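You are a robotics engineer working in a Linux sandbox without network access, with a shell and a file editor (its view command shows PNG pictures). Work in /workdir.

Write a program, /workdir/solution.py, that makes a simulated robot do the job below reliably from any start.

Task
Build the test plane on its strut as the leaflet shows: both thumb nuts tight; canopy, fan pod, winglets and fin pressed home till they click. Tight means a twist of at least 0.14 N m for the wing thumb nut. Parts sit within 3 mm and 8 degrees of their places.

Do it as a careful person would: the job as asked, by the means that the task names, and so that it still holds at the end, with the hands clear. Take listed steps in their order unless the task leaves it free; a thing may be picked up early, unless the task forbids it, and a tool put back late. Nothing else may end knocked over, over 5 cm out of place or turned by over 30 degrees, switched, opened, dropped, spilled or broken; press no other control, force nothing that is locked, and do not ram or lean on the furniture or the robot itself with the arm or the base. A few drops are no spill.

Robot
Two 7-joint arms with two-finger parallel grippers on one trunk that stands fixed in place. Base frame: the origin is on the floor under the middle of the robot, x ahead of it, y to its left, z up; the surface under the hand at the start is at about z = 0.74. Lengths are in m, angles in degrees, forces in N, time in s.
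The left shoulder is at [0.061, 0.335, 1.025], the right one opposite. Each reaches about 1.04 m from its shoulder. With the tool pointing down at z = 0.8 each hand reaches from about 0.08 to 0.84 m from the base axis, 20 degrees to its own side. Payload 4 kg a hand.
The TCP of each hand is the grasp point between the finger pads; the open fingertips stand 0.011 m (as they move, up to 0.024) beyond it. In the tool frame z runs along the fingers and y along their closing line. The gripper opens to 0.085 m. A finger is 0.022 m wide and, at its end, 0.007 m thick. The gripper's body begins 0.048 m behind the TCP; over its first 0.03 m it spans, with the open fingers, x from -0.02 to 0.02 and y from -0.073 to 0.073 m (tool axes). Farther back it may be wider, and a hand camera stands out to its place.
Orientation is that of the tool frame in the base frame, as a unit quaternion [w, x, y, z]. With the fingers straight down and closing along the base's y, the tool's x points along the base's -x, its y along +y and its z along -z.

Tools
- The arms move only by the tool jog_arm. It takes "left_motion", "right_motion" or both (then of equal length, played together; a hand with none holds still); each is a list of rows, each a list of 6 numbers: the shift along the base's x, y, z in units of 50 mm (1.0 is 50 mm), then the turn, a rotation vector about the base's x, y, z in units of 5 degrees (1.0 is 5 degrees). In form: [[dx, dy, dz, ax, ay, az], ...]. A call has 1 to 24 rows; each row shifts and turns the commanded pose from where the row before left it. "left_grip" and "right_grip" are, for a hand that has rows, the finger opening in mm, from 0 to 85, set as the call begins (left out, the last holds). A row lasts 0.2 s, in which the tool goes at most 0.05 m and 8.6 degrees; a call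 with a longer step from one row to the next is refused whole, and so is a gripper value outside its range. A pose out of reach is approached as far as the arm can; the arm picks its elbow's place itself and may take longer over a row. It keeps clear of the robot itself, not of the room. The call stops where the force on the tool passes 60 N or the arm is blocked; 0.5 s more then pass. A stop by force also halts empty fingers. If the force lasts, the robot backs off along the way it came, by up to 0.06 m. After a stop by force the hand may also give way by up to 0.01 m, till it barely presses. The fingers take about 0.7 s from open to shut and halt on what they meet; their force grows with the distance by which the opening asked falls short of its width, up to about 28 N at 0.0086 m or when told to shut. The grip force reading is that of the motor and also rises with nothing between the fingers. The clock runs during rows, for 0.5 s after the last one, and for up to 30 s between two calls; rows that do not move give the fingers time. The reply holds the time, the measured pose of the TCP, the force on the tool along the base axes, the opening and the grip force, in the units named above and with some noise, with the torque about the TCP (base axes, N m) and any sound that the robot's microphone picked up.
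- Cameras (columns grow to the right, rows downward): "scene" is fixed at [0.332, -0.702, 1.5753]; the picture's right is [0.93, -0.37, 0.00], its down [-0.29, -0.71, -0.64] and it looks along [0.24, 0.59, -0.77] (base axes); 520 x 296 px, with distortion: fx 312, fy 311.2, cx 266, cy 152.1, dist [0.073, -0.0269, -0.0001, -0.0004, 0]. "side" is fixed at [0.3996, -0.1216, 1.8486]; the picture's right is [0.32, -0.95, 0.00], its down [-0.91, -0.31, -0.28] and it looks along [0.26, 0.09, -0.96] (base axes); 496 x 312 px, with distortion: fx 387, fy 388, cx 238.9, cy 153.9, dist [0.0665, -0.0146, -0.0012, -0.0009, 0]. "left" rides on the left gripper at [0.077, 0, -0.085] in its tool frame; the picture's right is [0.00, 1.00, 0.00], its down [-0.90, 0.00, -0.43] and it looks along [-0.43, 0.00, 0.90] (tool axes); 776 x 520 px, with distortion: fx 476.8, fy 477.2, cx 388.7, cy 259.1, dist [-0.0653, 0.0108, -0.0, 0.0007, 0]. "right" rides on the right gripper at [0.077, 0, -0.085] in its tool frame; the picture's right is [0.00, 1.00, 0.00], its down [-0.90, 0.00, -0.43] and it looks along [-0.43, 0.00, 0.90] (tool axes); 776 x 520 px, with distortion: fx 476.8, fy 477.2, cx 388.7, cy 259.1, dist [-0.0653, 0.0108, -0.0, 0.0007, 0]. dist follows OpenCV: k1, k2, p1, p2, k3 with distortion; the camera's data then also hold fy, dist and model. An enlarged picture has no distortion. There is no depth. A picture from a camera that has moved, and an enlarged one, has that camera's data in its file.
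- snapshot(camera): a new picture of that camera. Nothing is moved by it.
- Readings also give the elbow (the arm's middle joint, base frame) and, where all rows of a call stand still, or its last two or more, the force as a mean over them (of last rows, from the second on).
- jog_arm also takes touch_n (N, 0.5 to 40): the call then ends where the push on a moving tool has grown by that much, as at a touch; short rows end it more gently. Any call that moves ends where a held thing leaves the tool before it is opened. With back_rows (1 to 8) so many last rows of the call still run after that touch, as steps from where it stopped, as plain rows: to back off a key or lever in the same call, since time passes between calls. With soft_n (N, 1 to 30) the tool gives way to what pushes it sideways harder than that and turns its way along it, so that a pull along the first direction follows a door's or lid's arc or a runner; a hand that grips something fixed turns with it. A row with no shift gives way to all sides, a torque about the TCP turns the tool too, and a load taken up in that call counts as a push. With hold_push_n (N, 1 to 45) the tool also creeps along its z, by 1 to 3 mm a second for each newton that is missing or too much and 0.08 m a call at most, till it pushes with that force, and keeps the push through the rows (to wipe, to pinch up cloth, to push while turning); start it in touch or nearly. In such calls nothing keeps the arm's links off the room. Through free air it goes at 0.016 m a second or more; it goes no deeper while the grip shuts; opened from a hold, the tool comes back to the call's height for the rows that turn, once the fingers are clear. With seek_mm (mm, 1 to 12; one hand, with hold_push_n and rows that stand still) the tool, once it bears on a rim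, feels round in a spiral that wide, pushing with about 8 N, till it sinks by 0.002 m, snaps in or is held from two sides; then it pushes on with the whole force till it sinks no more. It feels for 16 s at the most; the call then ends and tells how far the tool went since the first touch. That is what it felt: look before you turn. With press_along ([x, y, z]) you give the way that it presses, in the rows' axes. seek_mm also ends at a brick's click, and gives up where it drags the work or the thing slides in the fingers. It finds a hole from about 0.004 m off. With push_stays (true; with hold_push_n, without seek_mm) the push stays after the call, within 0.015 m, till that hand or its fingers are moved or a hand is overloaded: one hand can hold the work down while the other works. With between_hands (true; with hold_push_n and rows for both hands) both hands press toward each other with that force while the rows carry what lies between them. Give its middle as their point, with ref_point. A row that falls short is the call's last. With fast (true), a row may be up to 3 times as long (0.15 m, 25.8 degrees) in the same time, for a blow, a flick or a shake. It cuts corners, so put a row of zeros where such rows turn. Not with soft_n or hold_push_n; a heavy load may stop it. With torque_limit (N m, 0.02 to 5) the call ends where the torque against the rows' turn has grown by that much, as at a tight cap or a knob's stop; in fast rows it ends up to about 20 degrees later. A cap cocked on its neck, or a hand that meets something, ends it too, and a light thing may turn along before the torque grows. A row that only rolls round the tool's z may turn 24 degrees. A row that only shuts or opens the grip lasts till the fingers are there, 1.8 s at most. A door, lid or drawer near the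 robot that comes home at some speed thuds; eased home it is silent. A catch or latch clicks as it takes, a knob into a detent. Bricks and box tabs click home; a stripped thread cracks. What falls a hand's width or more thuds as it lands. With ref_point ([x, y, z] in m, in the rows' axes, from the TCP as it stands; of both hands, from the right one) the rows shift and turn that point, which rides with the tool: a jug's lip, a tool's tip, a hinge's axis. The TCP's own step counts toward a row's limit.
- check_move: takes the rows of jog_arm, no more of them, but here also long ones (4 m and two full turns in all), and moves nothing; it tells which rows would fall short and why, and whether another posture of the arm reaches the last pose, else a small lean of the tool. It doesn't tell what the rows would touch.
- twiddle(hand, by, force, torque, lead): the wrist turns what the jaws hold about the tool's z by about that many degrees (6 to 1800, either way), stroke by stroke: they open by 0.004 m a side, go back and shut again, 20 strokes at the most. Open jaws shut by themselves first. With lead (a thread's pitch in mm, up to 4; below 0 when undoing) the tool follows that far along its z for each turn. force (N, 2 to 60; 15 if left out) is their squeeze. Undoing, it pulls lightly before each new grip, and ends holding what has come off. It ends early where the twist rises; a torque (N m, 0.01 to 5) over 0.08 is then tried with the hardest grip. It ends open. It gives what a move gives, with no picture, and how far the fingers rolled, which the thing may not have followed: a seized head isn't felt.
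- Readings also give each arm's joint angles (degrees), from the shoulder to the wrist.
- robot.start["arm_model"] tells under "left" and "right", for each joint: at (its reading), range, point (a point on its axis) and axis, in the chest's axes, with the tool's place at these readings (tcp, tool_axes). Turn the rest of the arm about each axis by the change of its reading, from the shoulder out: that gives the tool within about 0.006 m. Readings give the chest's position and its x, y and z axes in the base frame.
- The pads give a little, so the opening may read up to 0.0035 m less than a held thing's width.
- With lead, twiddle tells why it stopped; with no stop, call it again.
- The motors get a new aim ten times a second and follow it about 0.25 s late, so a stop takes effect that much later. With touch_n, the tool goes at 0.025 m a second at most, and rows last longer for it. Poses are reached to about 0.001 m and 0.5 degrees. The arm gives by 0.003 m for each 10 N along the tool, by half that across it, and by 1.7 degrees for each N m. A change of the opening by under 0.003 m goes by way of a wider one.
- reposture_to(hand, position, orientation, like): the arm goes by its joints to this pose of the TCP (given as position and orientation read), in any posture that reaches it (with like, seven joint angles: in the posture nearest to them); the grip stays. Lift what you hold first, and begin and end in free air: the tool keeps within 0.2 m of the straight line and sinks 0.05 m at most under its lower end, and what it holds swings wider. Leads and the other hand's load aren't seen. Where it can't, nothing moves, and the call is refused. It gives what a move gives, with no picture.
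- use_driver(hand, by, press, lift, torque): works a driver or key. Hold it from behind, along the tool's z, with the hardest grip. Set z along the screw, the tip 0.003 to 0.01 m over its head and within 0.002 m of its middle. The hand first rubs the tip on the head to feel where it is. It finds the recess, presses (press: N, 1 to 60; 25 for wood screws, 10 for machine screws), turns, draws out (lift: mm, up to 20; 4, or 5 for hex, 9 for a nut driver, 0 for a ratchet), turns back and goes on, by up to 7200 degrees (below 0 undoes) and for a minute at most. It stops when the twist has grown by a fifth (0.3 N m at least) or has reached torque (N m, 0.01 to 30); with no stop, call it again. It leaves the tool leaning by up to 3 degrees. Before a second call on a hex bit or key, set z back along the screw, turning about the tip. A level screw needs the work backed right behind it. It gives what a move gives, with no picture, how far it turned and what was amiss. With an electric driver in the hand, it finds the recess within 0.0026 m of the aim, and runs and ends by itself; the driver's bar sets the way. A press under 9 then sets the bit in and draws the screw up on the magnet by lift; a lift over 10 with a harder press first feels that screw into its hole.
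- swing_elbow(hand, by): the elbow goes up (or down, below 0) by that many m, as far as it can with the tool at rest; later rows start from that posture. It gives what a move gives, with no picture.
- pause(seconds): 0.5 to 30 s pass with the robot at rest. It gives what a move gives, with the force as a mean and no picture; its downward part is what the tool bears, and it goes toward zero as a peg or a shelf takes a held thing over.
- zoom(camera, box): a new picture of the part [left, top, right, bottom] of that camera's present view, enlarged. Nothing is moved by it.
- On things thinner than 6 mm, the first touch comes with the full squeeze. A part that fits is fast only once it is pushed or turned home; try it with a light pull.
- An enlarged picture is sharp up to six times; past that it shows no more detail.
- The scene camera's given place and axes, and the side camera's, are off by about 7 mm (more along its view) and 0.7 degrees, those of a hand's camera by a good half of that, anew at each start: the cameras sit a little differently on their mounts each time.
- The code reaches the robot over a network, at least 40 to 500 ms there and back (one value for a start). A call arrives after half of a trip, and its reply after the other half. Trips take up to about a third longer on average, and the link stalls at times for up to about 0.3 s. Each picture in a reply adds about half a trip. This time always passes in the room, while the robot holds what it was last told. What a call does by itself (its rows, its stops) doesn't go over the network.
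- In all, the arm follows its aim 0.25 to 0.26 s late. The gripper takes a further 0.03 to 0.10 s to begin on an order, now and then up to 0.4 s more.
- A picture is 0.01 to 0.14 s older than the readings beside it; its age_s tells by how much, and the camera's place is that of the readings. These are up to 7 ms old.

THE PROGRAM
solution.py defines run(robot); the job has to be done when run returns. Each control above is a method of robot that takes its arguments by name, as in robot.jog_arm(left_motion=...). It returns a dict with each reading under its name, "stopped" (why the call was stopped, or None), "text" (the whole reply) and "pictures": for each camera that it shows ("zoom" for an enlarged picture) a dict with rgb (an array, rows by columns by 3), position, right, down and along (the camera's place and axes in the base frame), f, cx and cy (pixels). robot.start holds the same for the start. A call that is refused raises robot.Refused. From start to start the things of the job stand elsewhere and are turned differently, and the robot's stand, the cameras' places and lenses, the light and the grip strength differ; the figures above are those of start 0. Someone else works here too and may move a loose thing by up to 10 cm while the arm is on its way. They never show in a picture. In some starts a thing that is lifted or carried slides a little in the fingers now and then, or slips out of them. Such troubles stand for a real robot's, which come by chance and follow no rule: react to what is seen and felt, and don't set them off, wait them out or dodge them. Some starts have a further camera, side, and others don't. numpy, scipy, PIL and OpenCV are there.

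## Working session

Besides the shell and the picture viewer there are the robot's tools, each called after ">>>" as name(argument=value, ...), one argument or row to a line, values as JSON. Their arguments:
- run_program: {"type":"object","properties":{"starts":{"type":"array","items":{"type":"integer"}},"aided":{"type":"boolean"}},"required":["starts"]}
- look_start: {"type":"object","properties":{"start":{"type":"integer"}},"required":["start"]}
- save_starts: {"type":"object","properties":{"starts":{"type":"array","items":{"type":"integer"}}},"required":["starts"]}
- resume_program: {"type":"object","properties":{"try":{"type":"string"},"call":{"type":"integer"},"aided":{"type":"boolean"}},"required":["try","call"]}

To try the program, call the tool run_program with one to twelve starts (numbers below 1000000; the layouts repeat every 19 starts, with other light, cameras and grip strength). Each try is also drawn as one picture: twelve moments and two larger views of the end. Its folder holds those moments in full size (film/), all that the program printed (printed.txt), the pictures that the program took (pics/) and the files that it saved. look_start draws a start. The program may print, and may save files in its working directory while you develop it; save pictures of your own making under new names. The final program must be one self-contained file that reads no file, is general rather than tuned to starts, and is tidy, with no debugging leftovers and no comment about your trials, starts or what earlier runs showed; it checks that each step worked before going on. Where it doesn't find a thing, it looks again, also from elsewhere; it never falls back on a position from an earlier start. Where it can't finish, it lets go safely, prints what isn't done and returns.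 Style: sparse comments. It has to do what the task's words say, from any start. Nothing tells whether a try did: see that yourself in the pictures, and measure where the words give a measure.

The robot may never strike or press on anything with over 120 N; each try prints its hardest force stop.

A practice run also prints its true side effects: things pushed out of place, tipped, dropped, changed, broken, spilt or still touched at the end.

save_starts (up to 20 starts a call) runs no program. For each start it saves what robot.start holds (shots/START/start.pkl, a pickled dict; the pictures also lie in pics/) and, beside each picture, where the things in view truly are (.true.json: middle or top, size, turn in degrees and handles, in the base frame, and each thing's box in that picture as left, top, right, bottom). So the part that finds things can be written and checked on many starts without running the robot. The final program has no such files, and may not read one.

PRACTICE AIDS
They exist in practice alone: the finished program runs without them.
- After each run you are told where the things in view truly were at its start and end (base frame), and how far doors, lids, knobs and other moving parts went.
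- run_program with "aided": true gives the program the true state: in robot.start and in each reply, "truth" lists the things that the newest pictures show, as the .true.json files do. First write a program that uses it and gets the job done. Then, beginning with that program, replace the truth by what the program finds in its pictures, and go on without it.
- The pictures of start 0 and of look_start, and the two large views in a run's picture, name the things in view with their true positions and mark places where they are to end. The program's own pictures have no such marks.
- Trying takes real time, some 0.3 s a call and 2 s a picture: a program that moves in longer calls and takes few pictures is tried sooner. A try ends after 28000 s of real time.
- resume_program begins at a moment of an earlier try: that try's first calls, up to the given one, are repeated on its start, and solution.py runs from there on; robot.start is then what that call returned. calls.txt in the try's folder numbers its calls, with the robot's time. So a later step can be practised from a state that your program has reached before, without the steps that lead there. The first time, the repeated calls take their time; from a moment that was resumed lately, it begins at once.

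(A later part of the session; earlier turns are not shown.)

>>> run_program(
  starts=[80,82,83,85,86,87,88,89],
  aided=true,
)

```text
start 80: the program ran to its end; ended at 961 s after 491 calls; force stops 0; side effects: none; picture: runs/041_start80/film.png
truly, at the start (base frame, m): nose weight middle [0.446, -0.179, 0.751], turned 57.0 degrees; flight battery middle [0.49, -0.522, 0.755], turned 28.0 degrees; receiver middle [0.7, -0.283, 0.755], turned -97.0 degrees; tail servo middle [0.817, -0.436, 0.755], turned 69.0 degrees; tail servo middle [0.483, -0.239, 0.755], turned 88.0 degrees; main wing middle [0.625, 0.155, 0.766], turned -90.0 degrees; tailplane middle [0.674, 0.285, 0.742], turned -89.0 degrees; aerial middle [0.715, -0.385, 0.776], turned -90.0 degrees; canopy middle [0.44, 0.038, 0.752], turned -39.0 degrees; fan pod middle [0.523, -0.055, 0.763], turned -112.0 degrees; tail fin middle [0.585, -0.387, 0.779], turned -90.0 degrees; wing thumb nut middle [0.537, -0.124, 0.746], turned -143.0 degrees; wing thumb nut middle [0.714, -0.005, 0.746], turned 172.0 degrees; winglet middle [0.63, -0.388, 0.77], turned -90.0 degrees; winglet middle [0.673, -0.388, 0.77], turned -90.0 degrees
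truly, at the end (base frame, m): nose weight middle [0.625, 0.017, 0.824], turned 90.0 degrees; flight battery middle [0.625, -0.017, 0.821], turned 90.0 degrees; receiver middle [0.625, -0.052, 0.821], turned 90.0 degrees; tail servo middle [0.625, -0.201, 0.82], turned -90.0 degrees; tail servo middle [0.625, -0.165, 0.82], turned -90.0 degrees; main wing middle [0.625, -0.11, 0.831], turned -90.0 degrees; tailplane middle [0.625, -0.29, 0.822], turned -90.0 degrees; aerial middle [0.625, -0.226, 0.838], turned -105.0 degrees; canopy middle [0.625, -0.017, 0.832], turned -90.0 degrees; fan pod middle [0.625, -0.108, 0.857], turned -89.0 degrees; tail fin middle [0.625, -0.292, 0.847], turned -90.0 degrees; wing thumb nut middle [0.587, -0.106, 0.835], turned -49.0 degrees; wing thumb nut middle [0.663, -0.106, 0.835], turned 159.0 degrees; winglet middle [0.484, -0.114, 0.843], turned -90.0 degrees; winglet middle [0.766, -0.113, 0.843], turned -90.0 degrees; leaflet middle [0.879, -0.14, 0.873], turned -91.0 degrees
The test plane is built.
sim time 960.8 calls 491 pictures 75 cpu 47

start 82: the program ran to its end; ended at 1031 s after 442 calls; force stops 0; side effects: none; picture: runs/041_start82/film.png
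truly, at the start (base frame, m): nose weight middle [0.402, -0.315, 0.751], turned 10.0 degrees; flight battery middle [0.525, -0.148, 0.755], turned 48.0 degrees; receiver middle [0.675, -0.426, 0.755], turned 171.0 degrees; tail servo middle [0.513, -0.315, 0.755], turned 91.0 degrees; tail servo middle [0.709, -0.56, 0.755], turned -45.0 degrees; main wing middle [0.508, 0.074, 0.752], turned -164.0 degrees; tailplane middle [0.632, 0.334, 0.742], turned -103.0 degrees; aerial middle [0.765, -0.335, 0.776], turned -90.0 degrees; canopy middle [0.559, -0.233, 0.752], turned -176.0 degrees; fan pod middle [0.52, -0.397, 0.763], turned -130.0 degrees; tail fin middle [0.635, -0.337, 0.779], turned -90.0 degrees; wing thumb nut middle [0.596, -0.122, 0.746], turned -11.0 degrees; wing thumb nut middle [0.778, -0.253, 0.746], turned 36.0 degrees; winglet middle [0.68, -0.338, 0.77], turned -90.0 degrees; winglet middle [0.723, -0.338, 0.77], turned -90.0 degrees
truly, at the end (base frame, m): nose weight middle [0.675, 0.067, 0.824], turned 90.0 degrees; flight battery middle [0.675, 0.033, 0.821], turned 91.0 degrees; receiver middle [0.675, -0.001, 0.821], turned 90.0 degrees; tail servo middle [0.675, -0.115, 0.82], turned -90.0 degrees; tail servo middle [0.675, -0.152, 0.82], turned -90.0 degrees; main wing middle [0.675, -0.059, 0.831], turned -90.0 degrees; tailplane middle [0.675, -0.24, 0.822], turned -90.0 degrees; aerial middle [0.675, -0.177, 0.838], turned -90.0 degrees; canopy middle [0.675, 0.033, 0.832], turned -90.0 degrees; fan pod middle [0.675, -0.057, 0.857], turned -90.0 degrees; tail fin middle [0.675, -0.242, 0.847], turned -90.0 degrees; wing thumb nut middle [0.713, -0.056, 0.835], turned -74.0 degrees; wing thumb nut middle [0.637, -0.056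, 0.835], turned 50.0 degrees; winglet middle [0.816, -0.063, 0.843], turned -90.0 degrees; winglet middle [0.534, -0.062, 0.843], turned -90.0 degrees; leaflet middle [0.882, 0.036, 0.873], turned -92.0 degrees
The test plane is built.
sim time 1030.6 calls 442 pictures 71 cpu 47

start 83: the program ran to its end; ended at 1015 s after 468 calls; force stops 0; side effects: none; picture: runs/041_start83/film.png
truly, at the start (base frame, m): nose weight middle [0.724, -0.563, 0.751], turned 15.0 degrees; flight battery middle [0.599, -0.507, 0.755], turned 41.0 degrees; receiver middle [0.527, -0.279, 0.755], turned 83.0 degrees; tail servo middle [0.713, -0.211, 0.755], turned -1.0 degrees; tail servo middle [0.706, -0.303, 0.755], turned 84.0 degrees; main wing middle [0.675, 0.155, 0.766], turned -90.0 degrees; tailplane middle [0.649, 0.258, 0.756], turned -93.0 degrees; aerial middle [0.765, -0.385, 0.776], turned -90.0 degrees; canopy middle [0.415, -0.043, 0.752], turned 137.0 degrees; fan pod middle [0.513, -0.529, 0.763], turned -102.0 degrees; tail fin middle [0.635, -0.387, 0.779], turned -90.0 degrees; wing thumb nut middle [0.561, -0.091, 0.746], turned -27.0 degrees; wing thumb nut middle [0.77, -0.17, 0.746], turned 55.0 degrees; winglet middle [0.68, -0.388, 0.77], turned -90.0 degrees; winglet middle [0.723, -0.388, 0.77], turned -90.0 degrees
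truly, at the end (base frame, m): nose weight middle [0.675, 0.017, 0.824], turned 90.0 degrees; flight battery middle [0.675, -0.017, 0.821], turned 90.0 degrees; receiver middle [0.675, -0.051, 0.821], turned 90.0 degrees; tail servo middle [0.675, -0.201, 0.82], turned -90.0 degrees; tail servo middle [0.675, -0.165, 0.82], turned -90.0 degrees; main wing middle [0.675, -0.11, 0.831], turned -90.0 degrees; tailplane middle [0.675, -0.29, 0.822], turned -90.0 degrees; aerial middle [0.675, -0.226, 0.838], turned -90.0 degrees; canopy middle [0.675, -0.017, 0.832], turned -90.0 degrees; fan pod middle [0.675, -0.108, 0.857], turned -90.0 degrees; tail fin middle [0.675, -0.292, 0.847], turned -90.0 degrees; wing thumb nut middle [0.637, -0.106, 0.835], turned 50.0 degrees; wing thumb nut middle [0.713, -0.106, 0.835], turned -48.0 degrees; winglet middle [0.534, -0.114, 0.843], turned -90.0 degrees; winglet middle [0.816, -0.113, 0.843], turned -90.0 degrees; leaflet middle [0.966, -0.119, 0.873], turned -91.0 degrees
The test plane is built.
sim time 1014.4 calls 468 pictures 74 cpu 66

start 85: the program ran to its end; ended at 841 s after 422 calls; force stops 0; side effects: none; picture: runs/041_start85/film.png
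truly, at the start (base frame, m): nose weight middle [0.66, -0.318, 0.751], turned 7.0 degrees; flight battery middle [0.727, -0.01, 0.755], turned -115.0 degrees; receiver middle [0.578, -0.312, 0.755], turned -128.0 degrees; tail servo middle [0.762, -0.196, 0.755], turned -129.0 degrees; tail servo middle [0.37, 0.013, 0.755], turned -72.0 degrees; main wing middle [0.625, 0.405, 0.766], turned -90.0 degrees; tailplane middle [0.649, 0.544, 0.742], turned -117.0 degrees; aerial middle [0.715, -0.135, 0.776], turned -90.0 degrees; canopy middle [0.479, 0.024, 0.752], turned -33.0 degrees; fan pod middle [0.516, 0.248, 0.763], turned -57.0 degrees; tail fin middle [0.585, -0.137, 0.779], turned -90.0 degrees; wing thumb nut middle [0.373, -0.139, 0.746], turned -109.0 degrees; wing thumb nut middle [0.728, 0.196, 0.746], turned 90.0 degrees; winglet middle [0.63, -0.138, 0.77], turned -90.0 degrees; winglet middle [0.673, -0.138, 0.77], turned -90.0 degrees
truly, at the end (base frame, m): nose weight middle [0.625, 0.267, 0.824], turned 90.0 degrees; flight battery middle [0.625, 0.233, 0.821], turned -90.0 degrees; receiver middle [0.625, 0.198, 0.821], turned 91.0 degrees; tail servo middle [0.625, 0.049, 0.82], turned -90.0 degrees; tail servo middle [0.625, 0.084, 0.82], turned -90.0 degrees; main wing middle [0.624, 0.14, 0.832], turned -89.0 degrees; tailplane middle [0.625, -0.04, 0.822], turned -90.0 degrees; aerial middle [0.715, -0.135, 0.776], turned -90.0 degrees; canopy middle [0.625, 0.233, 0.832], turned -90.0 degrees; fan pod middle [0.516, 0.248, 0.763], turned -57.0 degrees; tail fin middle [0.585, -0.137, 0.779], turned -90.0 degrees; wing thumb nut middle [0.691, 0.137, 0.833], turned -170.0 degrees; wing thumb nut middle [0.587, 0.144, 0.84],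 turned 179.0 degrees; winglet middle [0.63, -0.138, 0.77], turned -90.0 degrees; winglet middle [0.673, -0.138, 0.77], turned -90.0 degrees; leaflet middle [0.897, 0.145, 0.873], turned -87.0 degrees
solution.py:2203: UserWarning: Gimbal lock detected. Setting third angle to zero since it is not possible to uniquely determine all angles.
  self.shift(choice[0], place, choice[1])
stopped on purpose
sim time 840.9 calls 422 pictures 89 cpu 78

start 86: the program ran to its end; ended at 899 s after 397 calls; force stops 0; side effects: none; picture: runs/041_start86/film.png
truly, at the start (base frame, m): nose weight middle [0.718, -0.301, 0.751], turned -71.0 degrees; flight battery middle [0.384, -0.16, 0.755], turned -47.0 degrees; receiver middle [0.745, -0.365, 0.755], turned 5.0 degrees; tail servo middle [0.759, -0.108, 0.755], turned 36.0 degrees; tail servo middle [0.376, -0.299, 0.755], turned -105.0 degrees; main wing middle [0.67, 0.201, 0.752], turned 130.0 degrees; tailplane middle [0.511, 0.409, 0.742], turned -67.0 degrees; aerial middle [0.715, -0.235, 0.776], turned -90.0 degrees; canopy middle [0.387, 0.165, 0.752], turned 107.0 degrees; fan pod middle [0.557, -0.079, 0.763], turned 139.0 degrees; tail fin middle [0.585, -0.237, 0.779], turned -90.0 degrees; wing thumb nut middle [0.649, -0.169, 0.746], turned -138.0 degrees; wing thumb nut middle [0.798, -0.305, 0.746], turned 34.0 degrees; winglet middle [0.63, -0.238, 0.77], turned -90.0 degrees; winglet middle [0.673, -0.238, 0.77], turned -90.0 degrees
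truly, at the end (base frame, m): nose weight middle [0.625, 0.167, 0.824], turned 90.0 degrees; flight battery middle [0.625, 0.132, 0.821], turned -90.0 degrees; receiver middle [0.625, 0.099, 0.821], turned 90.0 degrees; tail servo middle [0.625, -0.052, 0.82], turned -90.0 degrees; tail servo middle [0.625, -0.015, 0.82], turned -90.0 degrees; main wing middle [0.626, 0.04, 0.831], turned -90.0 degrees; tailplane middle [0.625, -0.139, 0.822], turned -90.0 degrees; aerial middle [0.625, -0.076, 0.838], turned -90.0 degrees; canopy middle [0.625, 0.133, 0.832], turned -90.0 degrees; fan pod middle [0.626, 0.042, 0.857], turned -90.0 degrees; tail fin middle [0.625, -0.142, 0.847], turned -90.0 degrees; wing thumb nut middle [0.663, 0.044, 0.835], turned 113.0 degrees; wing thumb nut middle [0.587, 0.044, 0.835], turned 156.0 degrees; winglet middle [0.485, 0.036, 0.843], turned -90.0 degrees; winglet middle [0.767, 0.036, 0.843], turned -90.0 degrees; leaflet middle [0.904, 0.03, 0.873], turned -90.0 degrees
The test plane is built.
sim time 898.8 calls 397 pictures 63 cpu 45

start 87: the program ran to its end; ended at 962 s after 432 calls; force stops 0; side effects: none; picture: runs/041_start87/film.png
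truly, at the start (base frame, m): nose weight middle [0.502, -0.304, 0.751], turned -117.0 degrees; flight battery middle [0.68, -0.348, 0.755], turned -94.0 degrees; receiver middle [0.493, -0.39, 0.755], turned 32.0 degrees; tail servo middle [0.682, -0.17, 0.755], turned -152.0 degrees; tail servo middle [0.542, -0.41, 0.755], turned -148.0 degrees; main wing middle [0.72, 0.022, 0.752], turned -170.0 degrees; tailplane middle [0.625, 0.38, 0.751], turned -124.0 degrees; aerial middle [0.715, -0.235, 0.776], turned -90.0 degrees; canopy middle [0.532, 0.133, 0.752], turned 105.0 degrees; fan pod middle [0.553, -0.027, 0.763], turned -4.0 degrees; tail fin middle [0.585, -0.237, 0.779], turned -90.0 degrees; wing thumb nut middle [0.401, 0.161, 0.746], turned -21.0 degrees; wing thumb nut middle [0.41, -0.241, 0.746], turned -129.0 degrees; winglet middle [0.63, -0.238, 0.77], turned -90.0 degrees; winglet middle [0.673, -0.238, 0.77], turned -90.0 degrees
truly, at the end (base frame, m): nose weight middle [0.625, 0.167, 0.824], turned 90.0 degrees; flight battery middle [0.625, 0.133, 0.821], turned -91.0 degrees; tail servo middle [0.625, -0.051, 0.82], turned -90.0 degrees; tail servo middle [0.625, -0.015, 0.82], turned -90.0 degrees; main wing middle [0.625, 0.04, 0.831], turned -90.0 degrees; tailplane middle [0.625, -0.14, 0.822], turned -90.0 degrees; aerial middle [0.625, -0.076, 0.838], turned -90.0 degrees; canopy middle [0.625, 0.133, 0.832], turned -90.0 degrees; fan pod middle [0.625, 0.042, 0.857], turned -90.0 degrees; tail fin middle [0.625, -0.142, 0.847], turned -90.0 degrees; wing thumb nut middle [0.587, 0.044, 0.835], turned 50.0 degrees; wing thumb nut middle [0.663, 0.044, 0.835], turned 133.0 degrees; winglet middle [0.484, 0.037, 0.843],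 turned -90.0 degrees; winglet middle [0.766, 0.036, 0.843], turned -91.0 degrees; leaflet middle [0.906, -0.089, 0.873], turned -89.0 degrees
The test plane is built.
sim time 961.8 calls 432 pictures 66 cpu 40

start 88: the program ran to its end; ended at 922 s after 402 calls; force stops 0; side effects: none; picture: runs/041_start88/film.png
truly, at the start (base frame, m): nose weight middle [0.751, 0.014, 0.751], turned -135.0 degrees; flight battery middle [0.72, -0.385, 0.755], turned 9.0 degrees; receiver middle [0.512, -0.333, 0.755], turned -108.0 degrees; tail servo middle [0.407, -0.144, 0.755], turned 21.0 degrees; tail servo middle [0.57, -0.125, 0.755], turned 44.0 degrees; main wing middle [0.552, 0.099, 0.752], turned -144.0 degrees; tailplane middle [0.734, 0.435, 0.754], turned -90.0 degrees; aerial middle [0.765, -0.185, 0.776], turned -90.0 degrees; canopy middle [0.6, 0.513, 0.752], turned -168.0 degrees; fan pod middle [0.472, -0.22, 0.763], turned -55.0 degrees; tail fin middle [0.635, -0.187, 0.779], turned -90.0 degrees; wing thumb nut middle [0.605, -0.279, 0.746], turned -73.0 degrees; wing thumb nut middle [0.565, -0.075, 0.746], turned -157.0 degrees; winglet middle [0.68, -0.189, 0.77], turned -90.0 degrees; winglet middle [0.723, -0.189, 0.77], turned -90.0 degrees
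truly, at the end (base frame, m): nose weight middle [0.675, 0.217, 0.824], turned -89.0 degrees; flight battery middle [0.675, 0.183, 0.821], turned 90.0 degrees; receiver middle [0.675, 0.148, 0.821], turned -90.0 degrees; tail servo middle [0.675, -0.002, 0.82], turned -90.0 degrees; tail servo middle [0.675, 0.034, 0.82], turned -90.0 degrees; main wing middle [0.674, 0.089, 0.831], turned -90.0 degrees; tailplane middle [0.675, -0.09, 0.822], turned -90.0 degrees; aerial middle [0.675, -0.027, 0.838], turned -91.0 degrees; canopy middle [0.675, 0.183, 0.832], turned -90.0 degrees; fan pod middle [0.674, 0.091, 0.857], turned -90.0 degrees; tail fin middle [0.675, -0.092, 0.847], turned -90.0 degrees; wing thumb nut middle [0.713, 0.094, 0.835], turned 65.0 degrees; wing thumb nut middle [0.637, 0.094, 0.835], turned -99.0 degrees; winglet middle [0.815, 0.085, 0.843], turned -90.0 degrees; winglet middle [0.533, 0.086, 0.843], turned -90.0 degrees; leaflet middle [0.954, 0.08, 0.873], turned -90.0 degrees
The test plane is built.
sim time 921.5 calls 402 pictures 63 cpu 42

start 89: the program ran to its end; ended at 908 s after 443 calls; force stops 0; side effects: none; picture: runs/041_start89/film.png
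truly, at the start (base frame, m): nose weight middle [0.681, -0.236, 0.751], turned 41.0 degrees; flight battery middle [0.685, -0.414, 0.755], turned 36.0 degrees; receiver middle [0.488, -0.432, 0.755], turned -127.0 degrees; tail servo middle [0.77, -0.09, 0.755], turned 22.0 degrees; tail servo middle [0.816, -0.404, 0.755], turned 132.0 degrees; main wing middle [0.625, 0.205, 0.766], turned -90.0 degrees; tailplane middle [0.712, 0.318, 0.742], turned -115.0 degrees; aerial middle [0.715, -0.335, 0.776], turned -90.0 degrees; canopy middle [0.524, 0.044, 0.752], turned -23.0 degrees; fan pod middle [0.444, -0.307, 0.763], turned -147.0 degrees; tail fin middle [0.585, -0.337, 0.779], turned -90.0 degrees; wing thumb nut middle [0.537, -0.039, 0.746], turned 20.0 degrees; wing thumb nut middle [0.411, 0.018, 0.746], turned -180.0 degrees; winglet middle [0.63, -0.338, 0.77], turned -90.0 degrees; winglet middle [0.673, -0.338, 0.77], turned -90.0 degrees
truly, at the end (base frame, m): nose weight middle [0.625, 0.067, 0.824], turned -90.0 degrees; flight battery middle [0.625, 0.033, 0.821], turned 90.0 degrees; receiver middle [0.625, -0.001, 0.821], turned -89.0 degrees; tail servo middle [0.625, -0.116, 0.82], turned -90.0 degrees; tail servo middle [0.625, -0.151, 0.82], turned -90.0 degrees; main wing middle [0.625, -0.061, 0.831], turned -90.0 degrees; tailplane middle [0.625, -0.24, 0.822], turned -90.0 degrees; aerial middle [0.625, -0.176, 0.838], turned -90.0 degrees; canopy middle [0.625, 0.033, 0.832], turned -90.0 degrees; fan pod middle [0.625, -0.059, 0.857], turned -90.0 degrees; tail fin middle [0.625, -0.242, 0.847], turned -90.0 degrees; wing thumb nut middle [0.587, -0.056, 0.835], turned 88.0 degrees; wing thumb nut middle [0.663, -0.056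, 0.835], turned -127.0 degrees; winglet middle [0.484, -0.064, 0.843], turned -90.0 degrees; winglet middle [0.766, -0.064, 0.843], turned -90.0 degrees; leaflet middle [0.908, -0.075, 0.873], turned -92.0 degrees
The test plane is built.
sim time 908.2 calls 443 pictures 72 cpu 49
```

```bash
cd /workdir; for s in 80 82 83 86 87 88 89; do echo "--- $s"; grep -n '!! [sTNt]\|DRAG\|relay\|PRESS\|FOUND' runs/041_start$s/log.txt | grep -v TROUBLE | cut -c1-170; done; echo; grep -n '!!\|== ' runs/041_start85/log.txt | tail -52 | cut -c1-210
```

```text
--- 80
195:== MOVE servo right relay w32 sqTrue tilt 10/10 cost 1.5 from [ 816.9 -436.2  740.3] [-111.3    0.    -0. ] to [ 380. -100.  740.] [-30.   0.   0.]
294:== MOVE tailplane left relay w40 sqTrue tilt 0/0 cost 1.1 from [673.4 284.7 740.9] [91.2  0.   0. ] to [380. -80. 740.] [120.   0.   0.]
364:== MOVE thumb nut right relay w20 sqTrue tilt 0/0 cost 0.0 from [ 536.4 -123.8  740. ] [ 0.  0. -0.] to [ 380. -120.  740.] [0. 0. 0.]
387:== MOVE fan pod right relay w30 sqTrue tilt 0/0 cost 0.5 from [522.1 -54.6 740. ] [68.3 -0.  -0. ] to [540.3  19.5 740. ] [120.   0.   0.]
--- 82
86:== FOUND servo [ 709.4 -559.9  755. ] up [-0.  0.  1.] tilt 0 score 0.76 alike 0.64 4.8s true ([0.709, -0.56, 0.755], -45.0, 0)
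276:== MOVE tailplane left relay w40 sqTrue tilt 0/0 cost 0.6 from [632.6 334.4 740.6] [76.7 -0.   0. ] to [ 400. -120.  740.] [0. 0. 0.]
--- 83
155:== MOVE servo right relay w12 sqTrue tilt 40/40 cost 1.8 from [ 704.5 -305.2  740.1] [-94.   0.   0.] to [520.   0. 740.] [-90.   0.   0.]
209:== MOVE servo right relay w17 sqFalse tilt 0/0 cost 1.9 from [ 712.2 -212.1  740.3] [179.1   0.    0. ] to [ 460. -180.  740.] [0. 0. 0.]
300:== MOVE tailplane left relay w40 sqTrue tilt 0/0 cost 0.6 from [648.4 258.  754.4] [86.8 -0.3 -0.1] to [540.  20. 740.] [0. 0. 0.]
369:== MOVE thumb nut right relay w20 sqTrue tilt 0/0 cost 0.0 from [560.  -90.  739.9] [0. 0. 0.] to [520.   0. 740.] [0. 0. 0.]
--- 86
--- 87
301:== MOVE fan pod right relay w30 sqTrue tilt 5/5 cost 0.2 from [552.4 -27.1 740.1] [176.3  -0.   -0. ] to [419.4 -60.  740. ] [0. 0. 0.]
--- 88
--- 89
272:!! step the fingers missed the tailplane
289:== FOUND tailplane [805.4 298.1 742.8] up [ 0. -0.  1.] tilt 0 score 0.91 alike 0.95 5.3s true ([0.806, 0.299, 0.742], -115.0, 0)
340:== MOVE thumb nut right relay w20 sqTrue tilt 0/0 cost 0.0 from [535.9 -39.7 739.9] [0. 0. 0.] to [400. -80. 740.] [0. 0. 0.]

182:== MOVE servo left mount w12 sqTrue tilt 0/0 cost 0.3 from [368.7  13.3 740.3] [107.8  -0.   -0. ] to [624.7  84.3 804.8] [90.  0.  0.]
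209:== SITS servo [-0.  -0.1  0.2] [-0.1 -0.   0.1] ([0.625, 0.084, 0.82], -90.0, 0)
210:== DONE servo
212:== MOVE servo right mount w12 sqTrue tilt 0/0 cost 0.4 from [ 762.2 -195.8  740. ] [48.9 -0.  -0. ] to [624.7  48.3 804.8] [90.  0.  0.]
242:== SITS servo [ 0.1 -0.1  0. ] [-0.1  0.2 -0.2] ([0.625, 0.049, 0.82], -90.0, 0)
243:== DONE servo
252:== MOVE canopy left mount w38 sqTrue tilt 0/0 cost 0.0 from [478.4  24.4 739.5] [146.9   0.   -0. ] to [624.7 233.7 819.8] [90.  0.  0.]
271:== DONE canopy
286:== MOVE tailplane left mount w40 sqTrue tilt 0/0 cost 0.0 from [648.3 544.4 740.5] [63.3 -0.   0. ] to [624.7 -40.1 819.8] [90.  0.  0.]
315:== SITS tailplane [0.6 0.6 1.2] [-0.1  0.1  0. ] ([0.625, -0.04, 0.822], -90.0, 0)
316:== DONE tailplane
328:== MOVE wing left mount w18 sqTrue tilt 0/0 cost 0.0 from [624.2 409.4 753.5] [90.   0.4  0.2] to [624.7 144.5 819.8] [90.  0.  0.]
354:== SITS wing [ 0.2  0.6 -0.1] [ 0.2  0.2 -0.2] ([0.624, 0.141, 0.832], -90.0, 0)
355:== DONE wing
357:== MOVE thumb nut left mount w20 sqTrue tilt 0/0 cost 0.0 from [728.  196.9 739.9] [-0.  0.  0.] to [586.7 144.5 833.9] [90.  0.  0.]
387:== SITS thumb nut [0.3 0.3 5.1] [-0.   0.1 -0.2] ([0.587, 0.144, 0.84], 179.0, 0)
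388:== DONE thumb nut
390:== MOVE thumb nut left mount w20 sqTrue tilt 0/0 cost 0.2 from [ 371.8 -139.   740. ] [0. 0. 0.] to [662.7 144.5 833.9] [90.  0.  0.]
442:!! NOT SITS thumb nut False ([0.691, 0.137, 0.833], -171.0, 167)
443:!! NOT DONE thumb nut
444:!! TROUBLE the thumb nut is not home
445:!! step the thumb nut is not home
469:!! NOT SITS thumb nut False ([0.691, 0.137, 0.833], -171.0, 167)
470:!! NOT DONE thumb nut
490:== FOUND thumb nut [690.6 137.1 833.5] up [ 0.24  0.   -0.97] tilt 166 score 0.86 alike 0.95 3.5s true ([0.691, 0.137, 0.833], -171.0, 167)
491:== MOVE thumb nut right relay w20 sqTrue tilt 44/60 cost 3.6 from [690.6 135.7 839.2] [ 89.3 -13.9 180. ] to [400.  134.2 749.8] [90. 90.  0.]
502:!! TROUBLE the fingers missed the thumb nut
503:!! step the fingers missed the thumb nut
527:!! NOT SITS thumb nut False ([0.691, 0.137, 0.833], -170.0, 167)
528:!! NOT DONE thumb nut
551:== FOUND thumb nut [690.8 137.6 833.9] up [ 0.22  0.   -0.98] tilt 167 score 0.80 alike 0.93 4.7s true ([0.691, 0.137, 0.833], -170.0, 167)
552:== MOVE thumb nut right relay w20 sqTrue tilt 53/50 cost 3.9 from [690.6 136.3 839.5] [  81.7  -12.6 -180. ] to [420.  -65.8 749.8] [90. 90.  0.]
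564:!! TROUBLE the fingers missed the thumb nut
565:!! step the fingers missed the thumb nut
587:!! NOT SITS thumb nut False ([0.691, 0.136, 0.833], -171.0, 167)
588:!! NOT DONE thumb nut
610:== FOUND thumb nut [690.6 136.5 833.7] up [ 0.23 -0.   -0.97] tilt 167 score 0.86 alike 0.95 4.8s true ([0.691, 0.136, 0.833], -171.0, 167)
611:== MOVE thumb nut right relay w20 sqTrue tilt 63/40 cost 4.0 from [690.7 135.2 839.3] [ 92.7 -13.1 180. ] to [400.  134.2 749.8] [90. 90.  0.]
623:!! TROUBLE the fingers missed the thumb nut
624:!! step the fingers missed the thumb nut
648:!! NOT SITS thumb nut False ([0.691, 0.136, 0.833], -171.0, 167)
649:!! NOT DONE thumb nut
670:== FOUND thumb nut [690.6 136.1 833.9] up [ 0.23  0.   -0.97] tilt 167 score 0.81 alike 0.94 4.9s true ([0.691, 0.136, 0.833], -171.0, 167)
671:== MOVE thumb nut right relay w20 sqTrue tilt 48/55 cost 4.7 from [690.5 134.8 839.5] [ 82.  -13.2 180. ] to [400.  134.2 749.8] [90. 90.  0.]
682:!! TROUBLE the fingers missed the thumb nut
683:!! step the fingers missed the thumb nut
707:!! NOT SITS thumb nut False ([0.691, 0.135, 0.833], -171.0, 167)
708:!! NOT DONE thumb nut
730:== FOUND thumb nut [690.5 136.  833.6] up [ 0.24  0.   -0.97] tilt 166 score 0.87 alike 0.95 5.0s true ([0.691, 0.135, 0.833], -171.0, 167)
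731:== MOVE thumb nut right relay w20 sqTrue tilt 64/40 cost 5.0 from [690.5 134.6 839.3] [  91.5  -13.7 -180. ] to [400.  134.2 749.8] [90. 90.  0.]
743:!! TROUBLE the fingers missed the thumb nut
744:!! step the fingers missed the thumb nut
```

```bash
cd /workdir && cut -c1-330 allplan.txt
```

```text
0 10s servo r>relay w12 30/30 c1.2 | fan pod r>relay w50 0/0 c1.3 skew | tailplane r w40 15/15 c1.6 | winglet r w22 27/27 c1.8
1 9s receiver r>relay w23 0/0 c1.5 skew | tailplane l w40 20/20 c1.7 | fan pod r>relay w30 0/0 c0.0 | thumb nut r>relay w20 15/15 c0.5 | winglet r w22 27/27 c1.8
2 19s canopy l>relay w38 14/14 c1.9 skew | tailplane DRAG | tailplane DRAG | tailplane DRAG | tailplane DRAG | tailplane DRAG | tailplane DRAG | thumb nut l>relay w20 20/20 c2.1 skew
3 7s thumb nut l>relay w20 0/0 c0.0 | winglet r w4 35/35 c1.6
4 9s receiver r w24 35/35 c1.9 | servo r>relay w32 10/10 c1.5 | tailplane l>relay w40 0/0 c0.6 | thumb nut r>relay w20 0/0 c0.0 | fan pod r>relay w30 0/0 c0.1
5 6s nose weight r>relay w22 10/10 c1.0* | battery r>relay w44 10/10 c0.8 | receiver r>relay w14 5/5 c0.6 | winglet r w22 30/30 c2.0
6 4s tailplane l>relay w40 0/0 c0.6 | winglet r w22 27/27 c1.8
7 13s servo r>relay w12 40/40 c1.9* | tailplane l>relay w40 15/15 c0.5 | thumb nut r>relay w20 0/0 c0.0 | winglet r w22 25/25 c1.8
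8 4s nose weight r>relay w24 30/30 c2.3 skew | TAILPLANE FAIL | winglet l w4 30/30 c1.7
9 5s nose weight r>relay w22 0/0 c0.2
10 13s winglet l w4 30/30 c1.7
11 6s fan pod r>relay w30 10/10 c0.3 | winglet l w4 30/30 c1.7
12 3s battery r w23 30/30 c1.5 | winglet r w22 30/30 c2.0
13 10s thumb nut r>relay w20 0/0 c0.0
14 8s battery r>relay w44 15/15 c2.2* | receiver r>relay w14 0/0 c0.4 | winglet r w4 35/35 c1.6
15 7s servo r>relay w32 15/15 c1.7 | thumb nut r>relay w20 0/0 c0.4 | winglet r w22 27/27 c1.8 | fan pod r>relay w41 15/15 c0.8
16 13s servo r>relay w11 14/14 c4.3 skew | fan pod r>relay w35 10/10 c1.3 skew | winglet r w22 27/27 c1.8
17 3s winglet r w22 27/27 c1.8
18 7s thumb nut l>relay w20 0/0 c0.0 | winglet l w4 30/30 c1.7
```

```bash
cd /workdir && sed -n '357,442p' runs/041_start85/log.txt | cut -c1-260; sed -n '491,502p;552,564p' runs/041_start85/log.txt | cut -c1-220
```

```text
== MOVE thumb nut left mount w20 sqTrue tilt 0/0 cost 0.0 from [728.  196.9 739.9] [-0.  0.  0.] to [586.7 144.5 833.9] [90.  0.  0.]
#213 t403 jog_ l motion=24 grip=34.0 -> [711.5 197.8 969.4] tilt0 F [0.0, -1.2, 0.3] w34.2 J [-28.  64.]
#214 t404 jog_ l motion=1 grip=34.0 -> [714.8 202.2 970.3] tilt0 F [0.7, 0.6, -0.3] w34.2 J [-29.  72.]
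#215 t406 repo l  -> [714.8 199.7 969.5] tilt0 F [0.2, 0.4, -0.2] w34.2 J [-0. 79.]
#216 t408 jog_ l motion=6 -> [727.7 197.8 838.2] tilt0 F [-0.3, 0.2, 0.6] w34.2 J [-1. 79.]
#217 picture v217 zoom
   fit check thumb nut score 0.88 n18 moved [-0.8 -0.  -0. ] [-0. -0.  0.]
   alike 0.71 153
#218 t411 jog_ l touch_n=4 motion=9 -> [727.6 197.2 772.5] tilt0 F [-0.8, -0.4, -0.6] w34.2 J [-1. 78.]
#219 t412 jog_ l touch_n=4 motion=2 -> [727.2 196.7 767.6] tilt0 F [-0.6, 0.5, -0.7] w34.2 J [-1. 78.]
#220 t414 jog_ l motion=3 grip=0.0 -> [727.2 196.7 767.7] tilt0 F [0.6, 1.0, -0.3] w20.1 J [-1. 78.]
#221 t418 jog_ l motion=20 -> [587.4 146.6 969.5] tilt0 F [-0.5, 0.6, -0.2] w20.1 J [ 17. -12.]
#222 t420 jog_ l motion=4 -> [586.1 144.3 888.3] tilt0 F [-1.0, 0.3, 0.1] w20.1 J [ 16. -11.]
#223 picture v223 zoom
   hold thumb nut  [-0.6 -0.6 -0. ] [ 0.  0. -0.] true ([1.3, 0.3, -0.7], 0, 0)
   fit aligned joined score 0.58 n748 moved [-0.4 -0.5  0. ] [ 0.  0. -0.]
#224 t421 jog_ l touch_n=8 motion=2 -> [587.  143.3 871.7] tilt0 F [-0.7, 0.1, -0.5] w20.1 J [ 16. -10.]
#225 t423 jog_ l touch_n=4 motion=6 -> [587.7 144.  867.1] tilt0 F [-1.5, 1.8, -0.2] w20.1 J [ 16. -10.] stopped in row 5 (left hand): TOUCH; 
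#226 t424 jog_ l touch_n=8 motion=1 -> [588.8 143.2 871.4] tilt0 F [-0.2, 0.4, -0.6] w20.1 J [ 15. -10.]
#227 t425 jog_ l touch_n=4 motion=6 -> [588.5 145.  867.4] tilt0 F [-0.5, -0.3, 0.1] w20.1 J [ 15. -10.] stopped in row 6 (left hand): TOUCH; 
#228 t430 jog_ l hold_push_n=8 press_along=[-0.0, -0.0, -1.0] seek_mm=2.5 motion=6 -> [586.  144.4 861.6] tilt0 F [0.2, 0.0, 1.1] w20.1 J [ 15. -10.] the left tool went since the first touch: [-0.0024, -0.0006, -0.0057] stopped in row 6 (left hand): it sank an
#229 t430 jog_ l motion=1 grip=28.0 -> [585.9 144.4 861.4] tilt0 F [-0.6, -0.6, -0.2] w27.3 J [ 15. -10.]
#230 t432 jog_ l motion=6 -> [585.3 144.3 931.1] tilt0 F [-0.7, 0.4, -0.2] w27.3 J [ 16. -12.]
#231 picture v231 zoom
   fit aligned joined score 0.65 n652 moved [-0.1 -0.1  0. ] [-0. -0.  0.]
   fit in_place thumb nut score 0.92 n56 moved [0.3 0.3 0.2] [-0.2  0.1 -0. ]
   fit in_place thumb nut score 0.80 n56 moved [ 0.3 -0.3 -0.5] [0.3 0.1 0. ]
   fit in_place thumb nut score 0.46 n56 moved [0.2 0.1 0. ] [0. 0. 0.]
   fit in_place thumb nut score 0.48 n56 moved [0.3 0.1 0.1] [-0. -0. -0.]
   alike 0.94 376
== SITS thumb nut [0.3 0.3 5.1] [-0.   0.1 -0.2] ([0.587, 0.144, 0.84], 179.0, 0)
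== DONE thumb nut
-- state 231
== MOVE thumb nut left mount w20 sqTrue tilt 0/0 cost 0.2 from [ 371.8 -139.   740. ] [0. 0. 0.] to [662.7 144.5 833.9] [90.  0.  0.]
#232 t436 jog_ l motion=14 grip=34.0 -> [ 369.2 -138.7  970.9] tilt0 F [-1.1, -1.1, 0.8] w33.4 J [-6. 31.]
#233 t437 repo l  -> [ 371.7 -138.7  970.2] tilt0 F [-0.1, 0.0, -0.6] w33.4 J [-3. 33.]
#234 t439 jog_ l motion=6 -> [ 370.4 -139.7  838.8] tilt0 F [0.1, 0.1, 0.1] w33.4 J [-2. 33.]
#235 picture v235 zoom
   fit check thumb nut score 0.91 n56 moved [0.8 1.2 0. ] [0. 0. 0.]
   alike 0.9 371
#236 t442 jog_ l touch_n=4 motion=9 -> [ 371.8 -137.1  772.3] tilt0 F [0.2, 0.3, -0.1] w33.4 J [-2. 32.]
#237 t444 jog_ l touch_n=4 motion=2 -> [ 371.3 -137.9  769. ] tilt0 F [0.7, 0.1, 0.2] w33.4 J [-2. 32.]
#238 t444 jog_ l motion=1 -> [ 372.  -137.   767.9] tilt0 F [-0.7, -0.3, -0.1] w33.4 J [-2. 32.]
#239 t446 jog_ l motion=3 grip=0.0 -> [ 372.6 -137.7  768.2] tilt0 F [0.0, -0.1, 0.3] w18.8 J [-2. 32.]
#240 t450 jog_ l motion=20 -> [661.2 144.3 970.9] tilt0 F [-0.9, -0.8, -0.6] w18.4 J [ 20. -10.]
#241 t452 repo l  -> [662.1 145.1 970. ] tilt0 F [0.3, -0.2, -0.1] w18.4 J [  1. -17.]
#242 t453 jog_ l motion=4 -> [663.7 145.7 888.8] tilt0 F [-0.9, -0.5, -0.4] w18.4 J [  1. -17.]
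#243 picture v243 zoom
   hold thumb nut  [-1.1 -0.  -0. ] [-0.  0. -0.] true ([1.6, -0.3, -2.6], 0, 0)
   fit aligned joined score 0.69 n722 moved [-0.6  0.6  0. ] [ 0. -0.  0.]
#244 t455 jog_ l touch_n=8 motion=2 -> [664.8 144.1 872.1] tilt0 F [1.1, -1.6, -0.6] w18.4 J [  0. -17.]
#245 t457 jog_ l touch_n=4 motion=6 -> [664.6 144.2 866.1] tilt0 F [-0.7, 0.5, 0.8] w18.4 J [  0. -17.] stopped in row 6 (left hand): TOUCH; 
#246 t458 jog_ l hold_push_n=8 press_along=[-0.0, -0.0, -1.0] motion=6 -> [664.8 144.1 866.1] tilt0 F [-1.9, 0.2, 6.9] w18.4 J [  0. -17.]
#247 t460 jog_ l motion=1 grip=28.0 -> [664.8 144.1 866. ] tilt0 F [-0.2, 0.7, 0.1] w27.5 J [  0. -17.]
#248 t462 jog_ l motion=6 -> [665.  143.9 929.7] tilt0 F [0.2, 1.0, 0.0] w27.5 J [  1. -17.]
#249 picture v249 zoom
   fit aligned joined score 0.65 n699 moved [-0.3  0.3  0. ] [ 0. -0.  0.]
   fit in_place thumb nut score 0.25 n56 moved [ 0.1 -0.1 -0.1] [ 0. -0. -0.]
   fit in_place thumb nut score 0.18 n56 moved [-0.  -0.1 -0.1] [ 0. -0. -0.]
   fit in_place thumb nut score 0.12 n56 moved [0.  0.  0.1] [-0. -0.  0.]
   fit in_place thumb nut score 0.11 n56 moved [-0.   0.1  0.1] [-0.  0. -0.]
   alike 0.0 375
#250 t466 jog_ l motion=11 -> [ 299.4  332.3 1047.8] tilt0 F [-1.1, 0.2, -0.5] w27.5 J [ 4. -0.]
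#251 t467 repo l  -> [ 300.4  330.  1054.9] tilt0 F [0.0, 0.8, -0.3] w27.5 J [0. 0.]
#252 t472 jog_ r motion=23 grip=85.0 -> [627.1 128.  971. ] tilt15 F [-0.1, 0.0, 0.1] w85.1 J [-36. 130.]
#253 t474 repo r  -> [630.7 127.4 970.1] tilt15 F [0.0, -0.5, -0.3] w85.1 J [ -2. 141.]
#254 t475 jog_ r motion=3 -> [630.4 127.  936.7] tilt15 F [-0.6, -0.5, 0.5] w85.1 J [ -2. 141.]
#255 picture v255 zoom
   fit aligned joined score 0.74 n129 moved [ 0.5 -0.9  0. ] [ 0. -0. -0.]
   fit in_place thumb nut score 0.18 n57 moved [-0.1 -0.1  0. ] [-0.1 -0.   0. ]
   fit in_place thumb nut score 0.17 n57 moved [-0.1  0.1 -0.3] [-0.1 -0.  -0. ]
   fit in_place thumb nut score 0.22 n57 moved [-0.   0.1 -0.1] [-0.  0.  0.]
   fit in_place thumb nut score 0.22 n57 moved [-0.1 -0.  -0. ] [-0. -0.  0.]
   alike 0.04 358
#256 t481 jog_ r motion=24 -> [ 302.2 -328.8 1055.1] tilt0 F [0.3, -0.9, 0.8] w85.1 J [ 36. -12.]
#257 t484 repo r  -> [ 300.6 -330.1 1054.8] tilt0 F [1.0, 0.8, 0.3] w85.1 J [ 2. -0.]
#258 t487 jog_ l motion=10 grip=85.0 -> [672.4 144.9 970.7] tilt0 F [-0.5, -0.2, 0.0] w84.7 J [ -3. -18.]
#259 t489 jog_ l motion=2 -> [671.9 143.4 940.8] tilt0 F [-0.4, -0.3, 0.8] w84.7 J [ -3. -18.]
#260 picture v260 zoom
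   fit aligned joined score 0.73 n126 moved [0.3 0.1 0. ] [-0.  0.  0.]
   fit in_place thumb nut score 0.29 n56 moved [-0.1 -0.3 -0.3] [0.1 0.  0. ]
   fit in_place thumb nut score 0.14 n56 moved [-0.  0.  0.] [-0. -0. -0.]
   fit in_place thumb nut score 0.10 n56 moved [-0.   0.1  0.1] [-0.  0.  0.]
   fit in_place thumb nut score 0.14 n56 moved [0.1 0.  0. ] [-0. -0.  0.]
   alike 0.0 369
!! NOT SITS thumb nut False ([0.691, 0.137, 0.833], -171.0, 167)
== MOVE thumb nut right relay w20 sqTrue tilt 44/60 cost 3.6 from [690.6 135.7 839.2] [ 89.3 -13.9 180. ] to [400.  134.2 749.8] [90. 90.  0.]
#284 t544 jog_ l motion=14 -> [ 298.9  331.6 1055.2] tilt0 F [0.2, 0.3, -0.1] w84.7 J [ 7. -1.]
#285 t547 jog_ r motion=13 grip=34.0 -> [689.8  74.4 967. ] tilt44 F [0.5, 0.5, -0.3] w34.3 J [ -4. -95.]
#286 t548 jog_ r motion=4 -> [689.3  72.  899.8] tilt44 F [-0.6, 0.8, -0.7] w34.3 J [ -6. -88.]
#287 picture v287 zoom
   fit check thumb nut score 0.87 n76 moved [-0.2  0.2 -0.1] [ 0. -0.  0.]
   alike 0.55 71
#288 t552 jog_ r touch_n=4 motion=9 -> [692.6 118.  854.6] tilt44 F [-0.6, 0.2, -0.5] w34.3 J [ -6. -90.]
#289 t553 jog_ r touch_n=4 motion=2 -> [692.7 118.5 853.1] tilt44 F [-0.2, -0.6, 0.9] w34.3 J [ -6. -90.] stopped in row 2 (right hand): TOUCH; 
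#290 t554 jog_ r motion=1 grip=34.0 -> [692.7 118.4 853.1] tilt44 F [-0.2, -0.2, 0.4] w34.3 J [ -6. -90.]
#291 t556 jog_ r motion=6 -> [692.1  72.7 900. ] tilt44 F [-0.5, -0.3, 0.2] w34.3 J [ -6. -88.]
!! TROUBLE the fingers missed the thumb nut
== MOVE thumb nut right relay w20 sqTrue tilt 53/50 cost 3.9 from [690.6 136.3 839.5] [  81.7  -12.6 -180. ] to [420.  -65.8 749.8] [90. 90.  0.]
#317 t615 jog_ l motion=14 -> [ 297.5  328.1 1058.3] tilt0 F [0.7, -0.5, 0.0] w84.7 J [13. -4.]
#318 t618 jog_ r motion=13 grip=34.0 -> [681.4  67.7 967.2] tilt53 F [-0.6, 0.8, 0.2] w34.5 J [-38.  81.]
#319 t620 repo r  -> [680.9  65.6 969.9] tilt53 F [-0.3, -0.1, 0.2] w34.5 J [-2. 99.]
#320 t622 jog_ r motion=4 -> [680.1  68.1 892.8] tilt53 F [0.3, 0.7, 0.0] w34.5 J [ -6. 108.]
#321 picture v321 zoom
   fit check thumb nut score 0.88 n72 moved [-1.4 -0.4 -0.3] [ 0. -0.  0.]
   alike 0.0 0
#322 t625 jog_ r touch_n=4 motion=9 -> [688.2 116.2 852.3] tilt53 F [0.9, 0.2, 0.1] w34.5 J [ -5. 107.]
#323 t626 jog_ r touch_n=4 motion=2 -> [687.9 116.8 852.1] tilt53 F [-0.2, 0.5, 0.3] w34.5 J [ -5. 107.] stopped in row 2 (right hand): TOUCH; 
#324 t627 jog_ r motion=1 grip=34.0 -> [688.  116.6 852.1] tilt53 F [0.2, 0.1, 2.4] w34.5 J [ -5. 107.]
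#325 t629 jog_ r motion=6 -> [680.8  63.  891.5] tilt53 F [-0.6, -0.8, 0.3] w34.5 J [ -6. 109.]
!! TROUBLE the fingers missed the thumb nut
```

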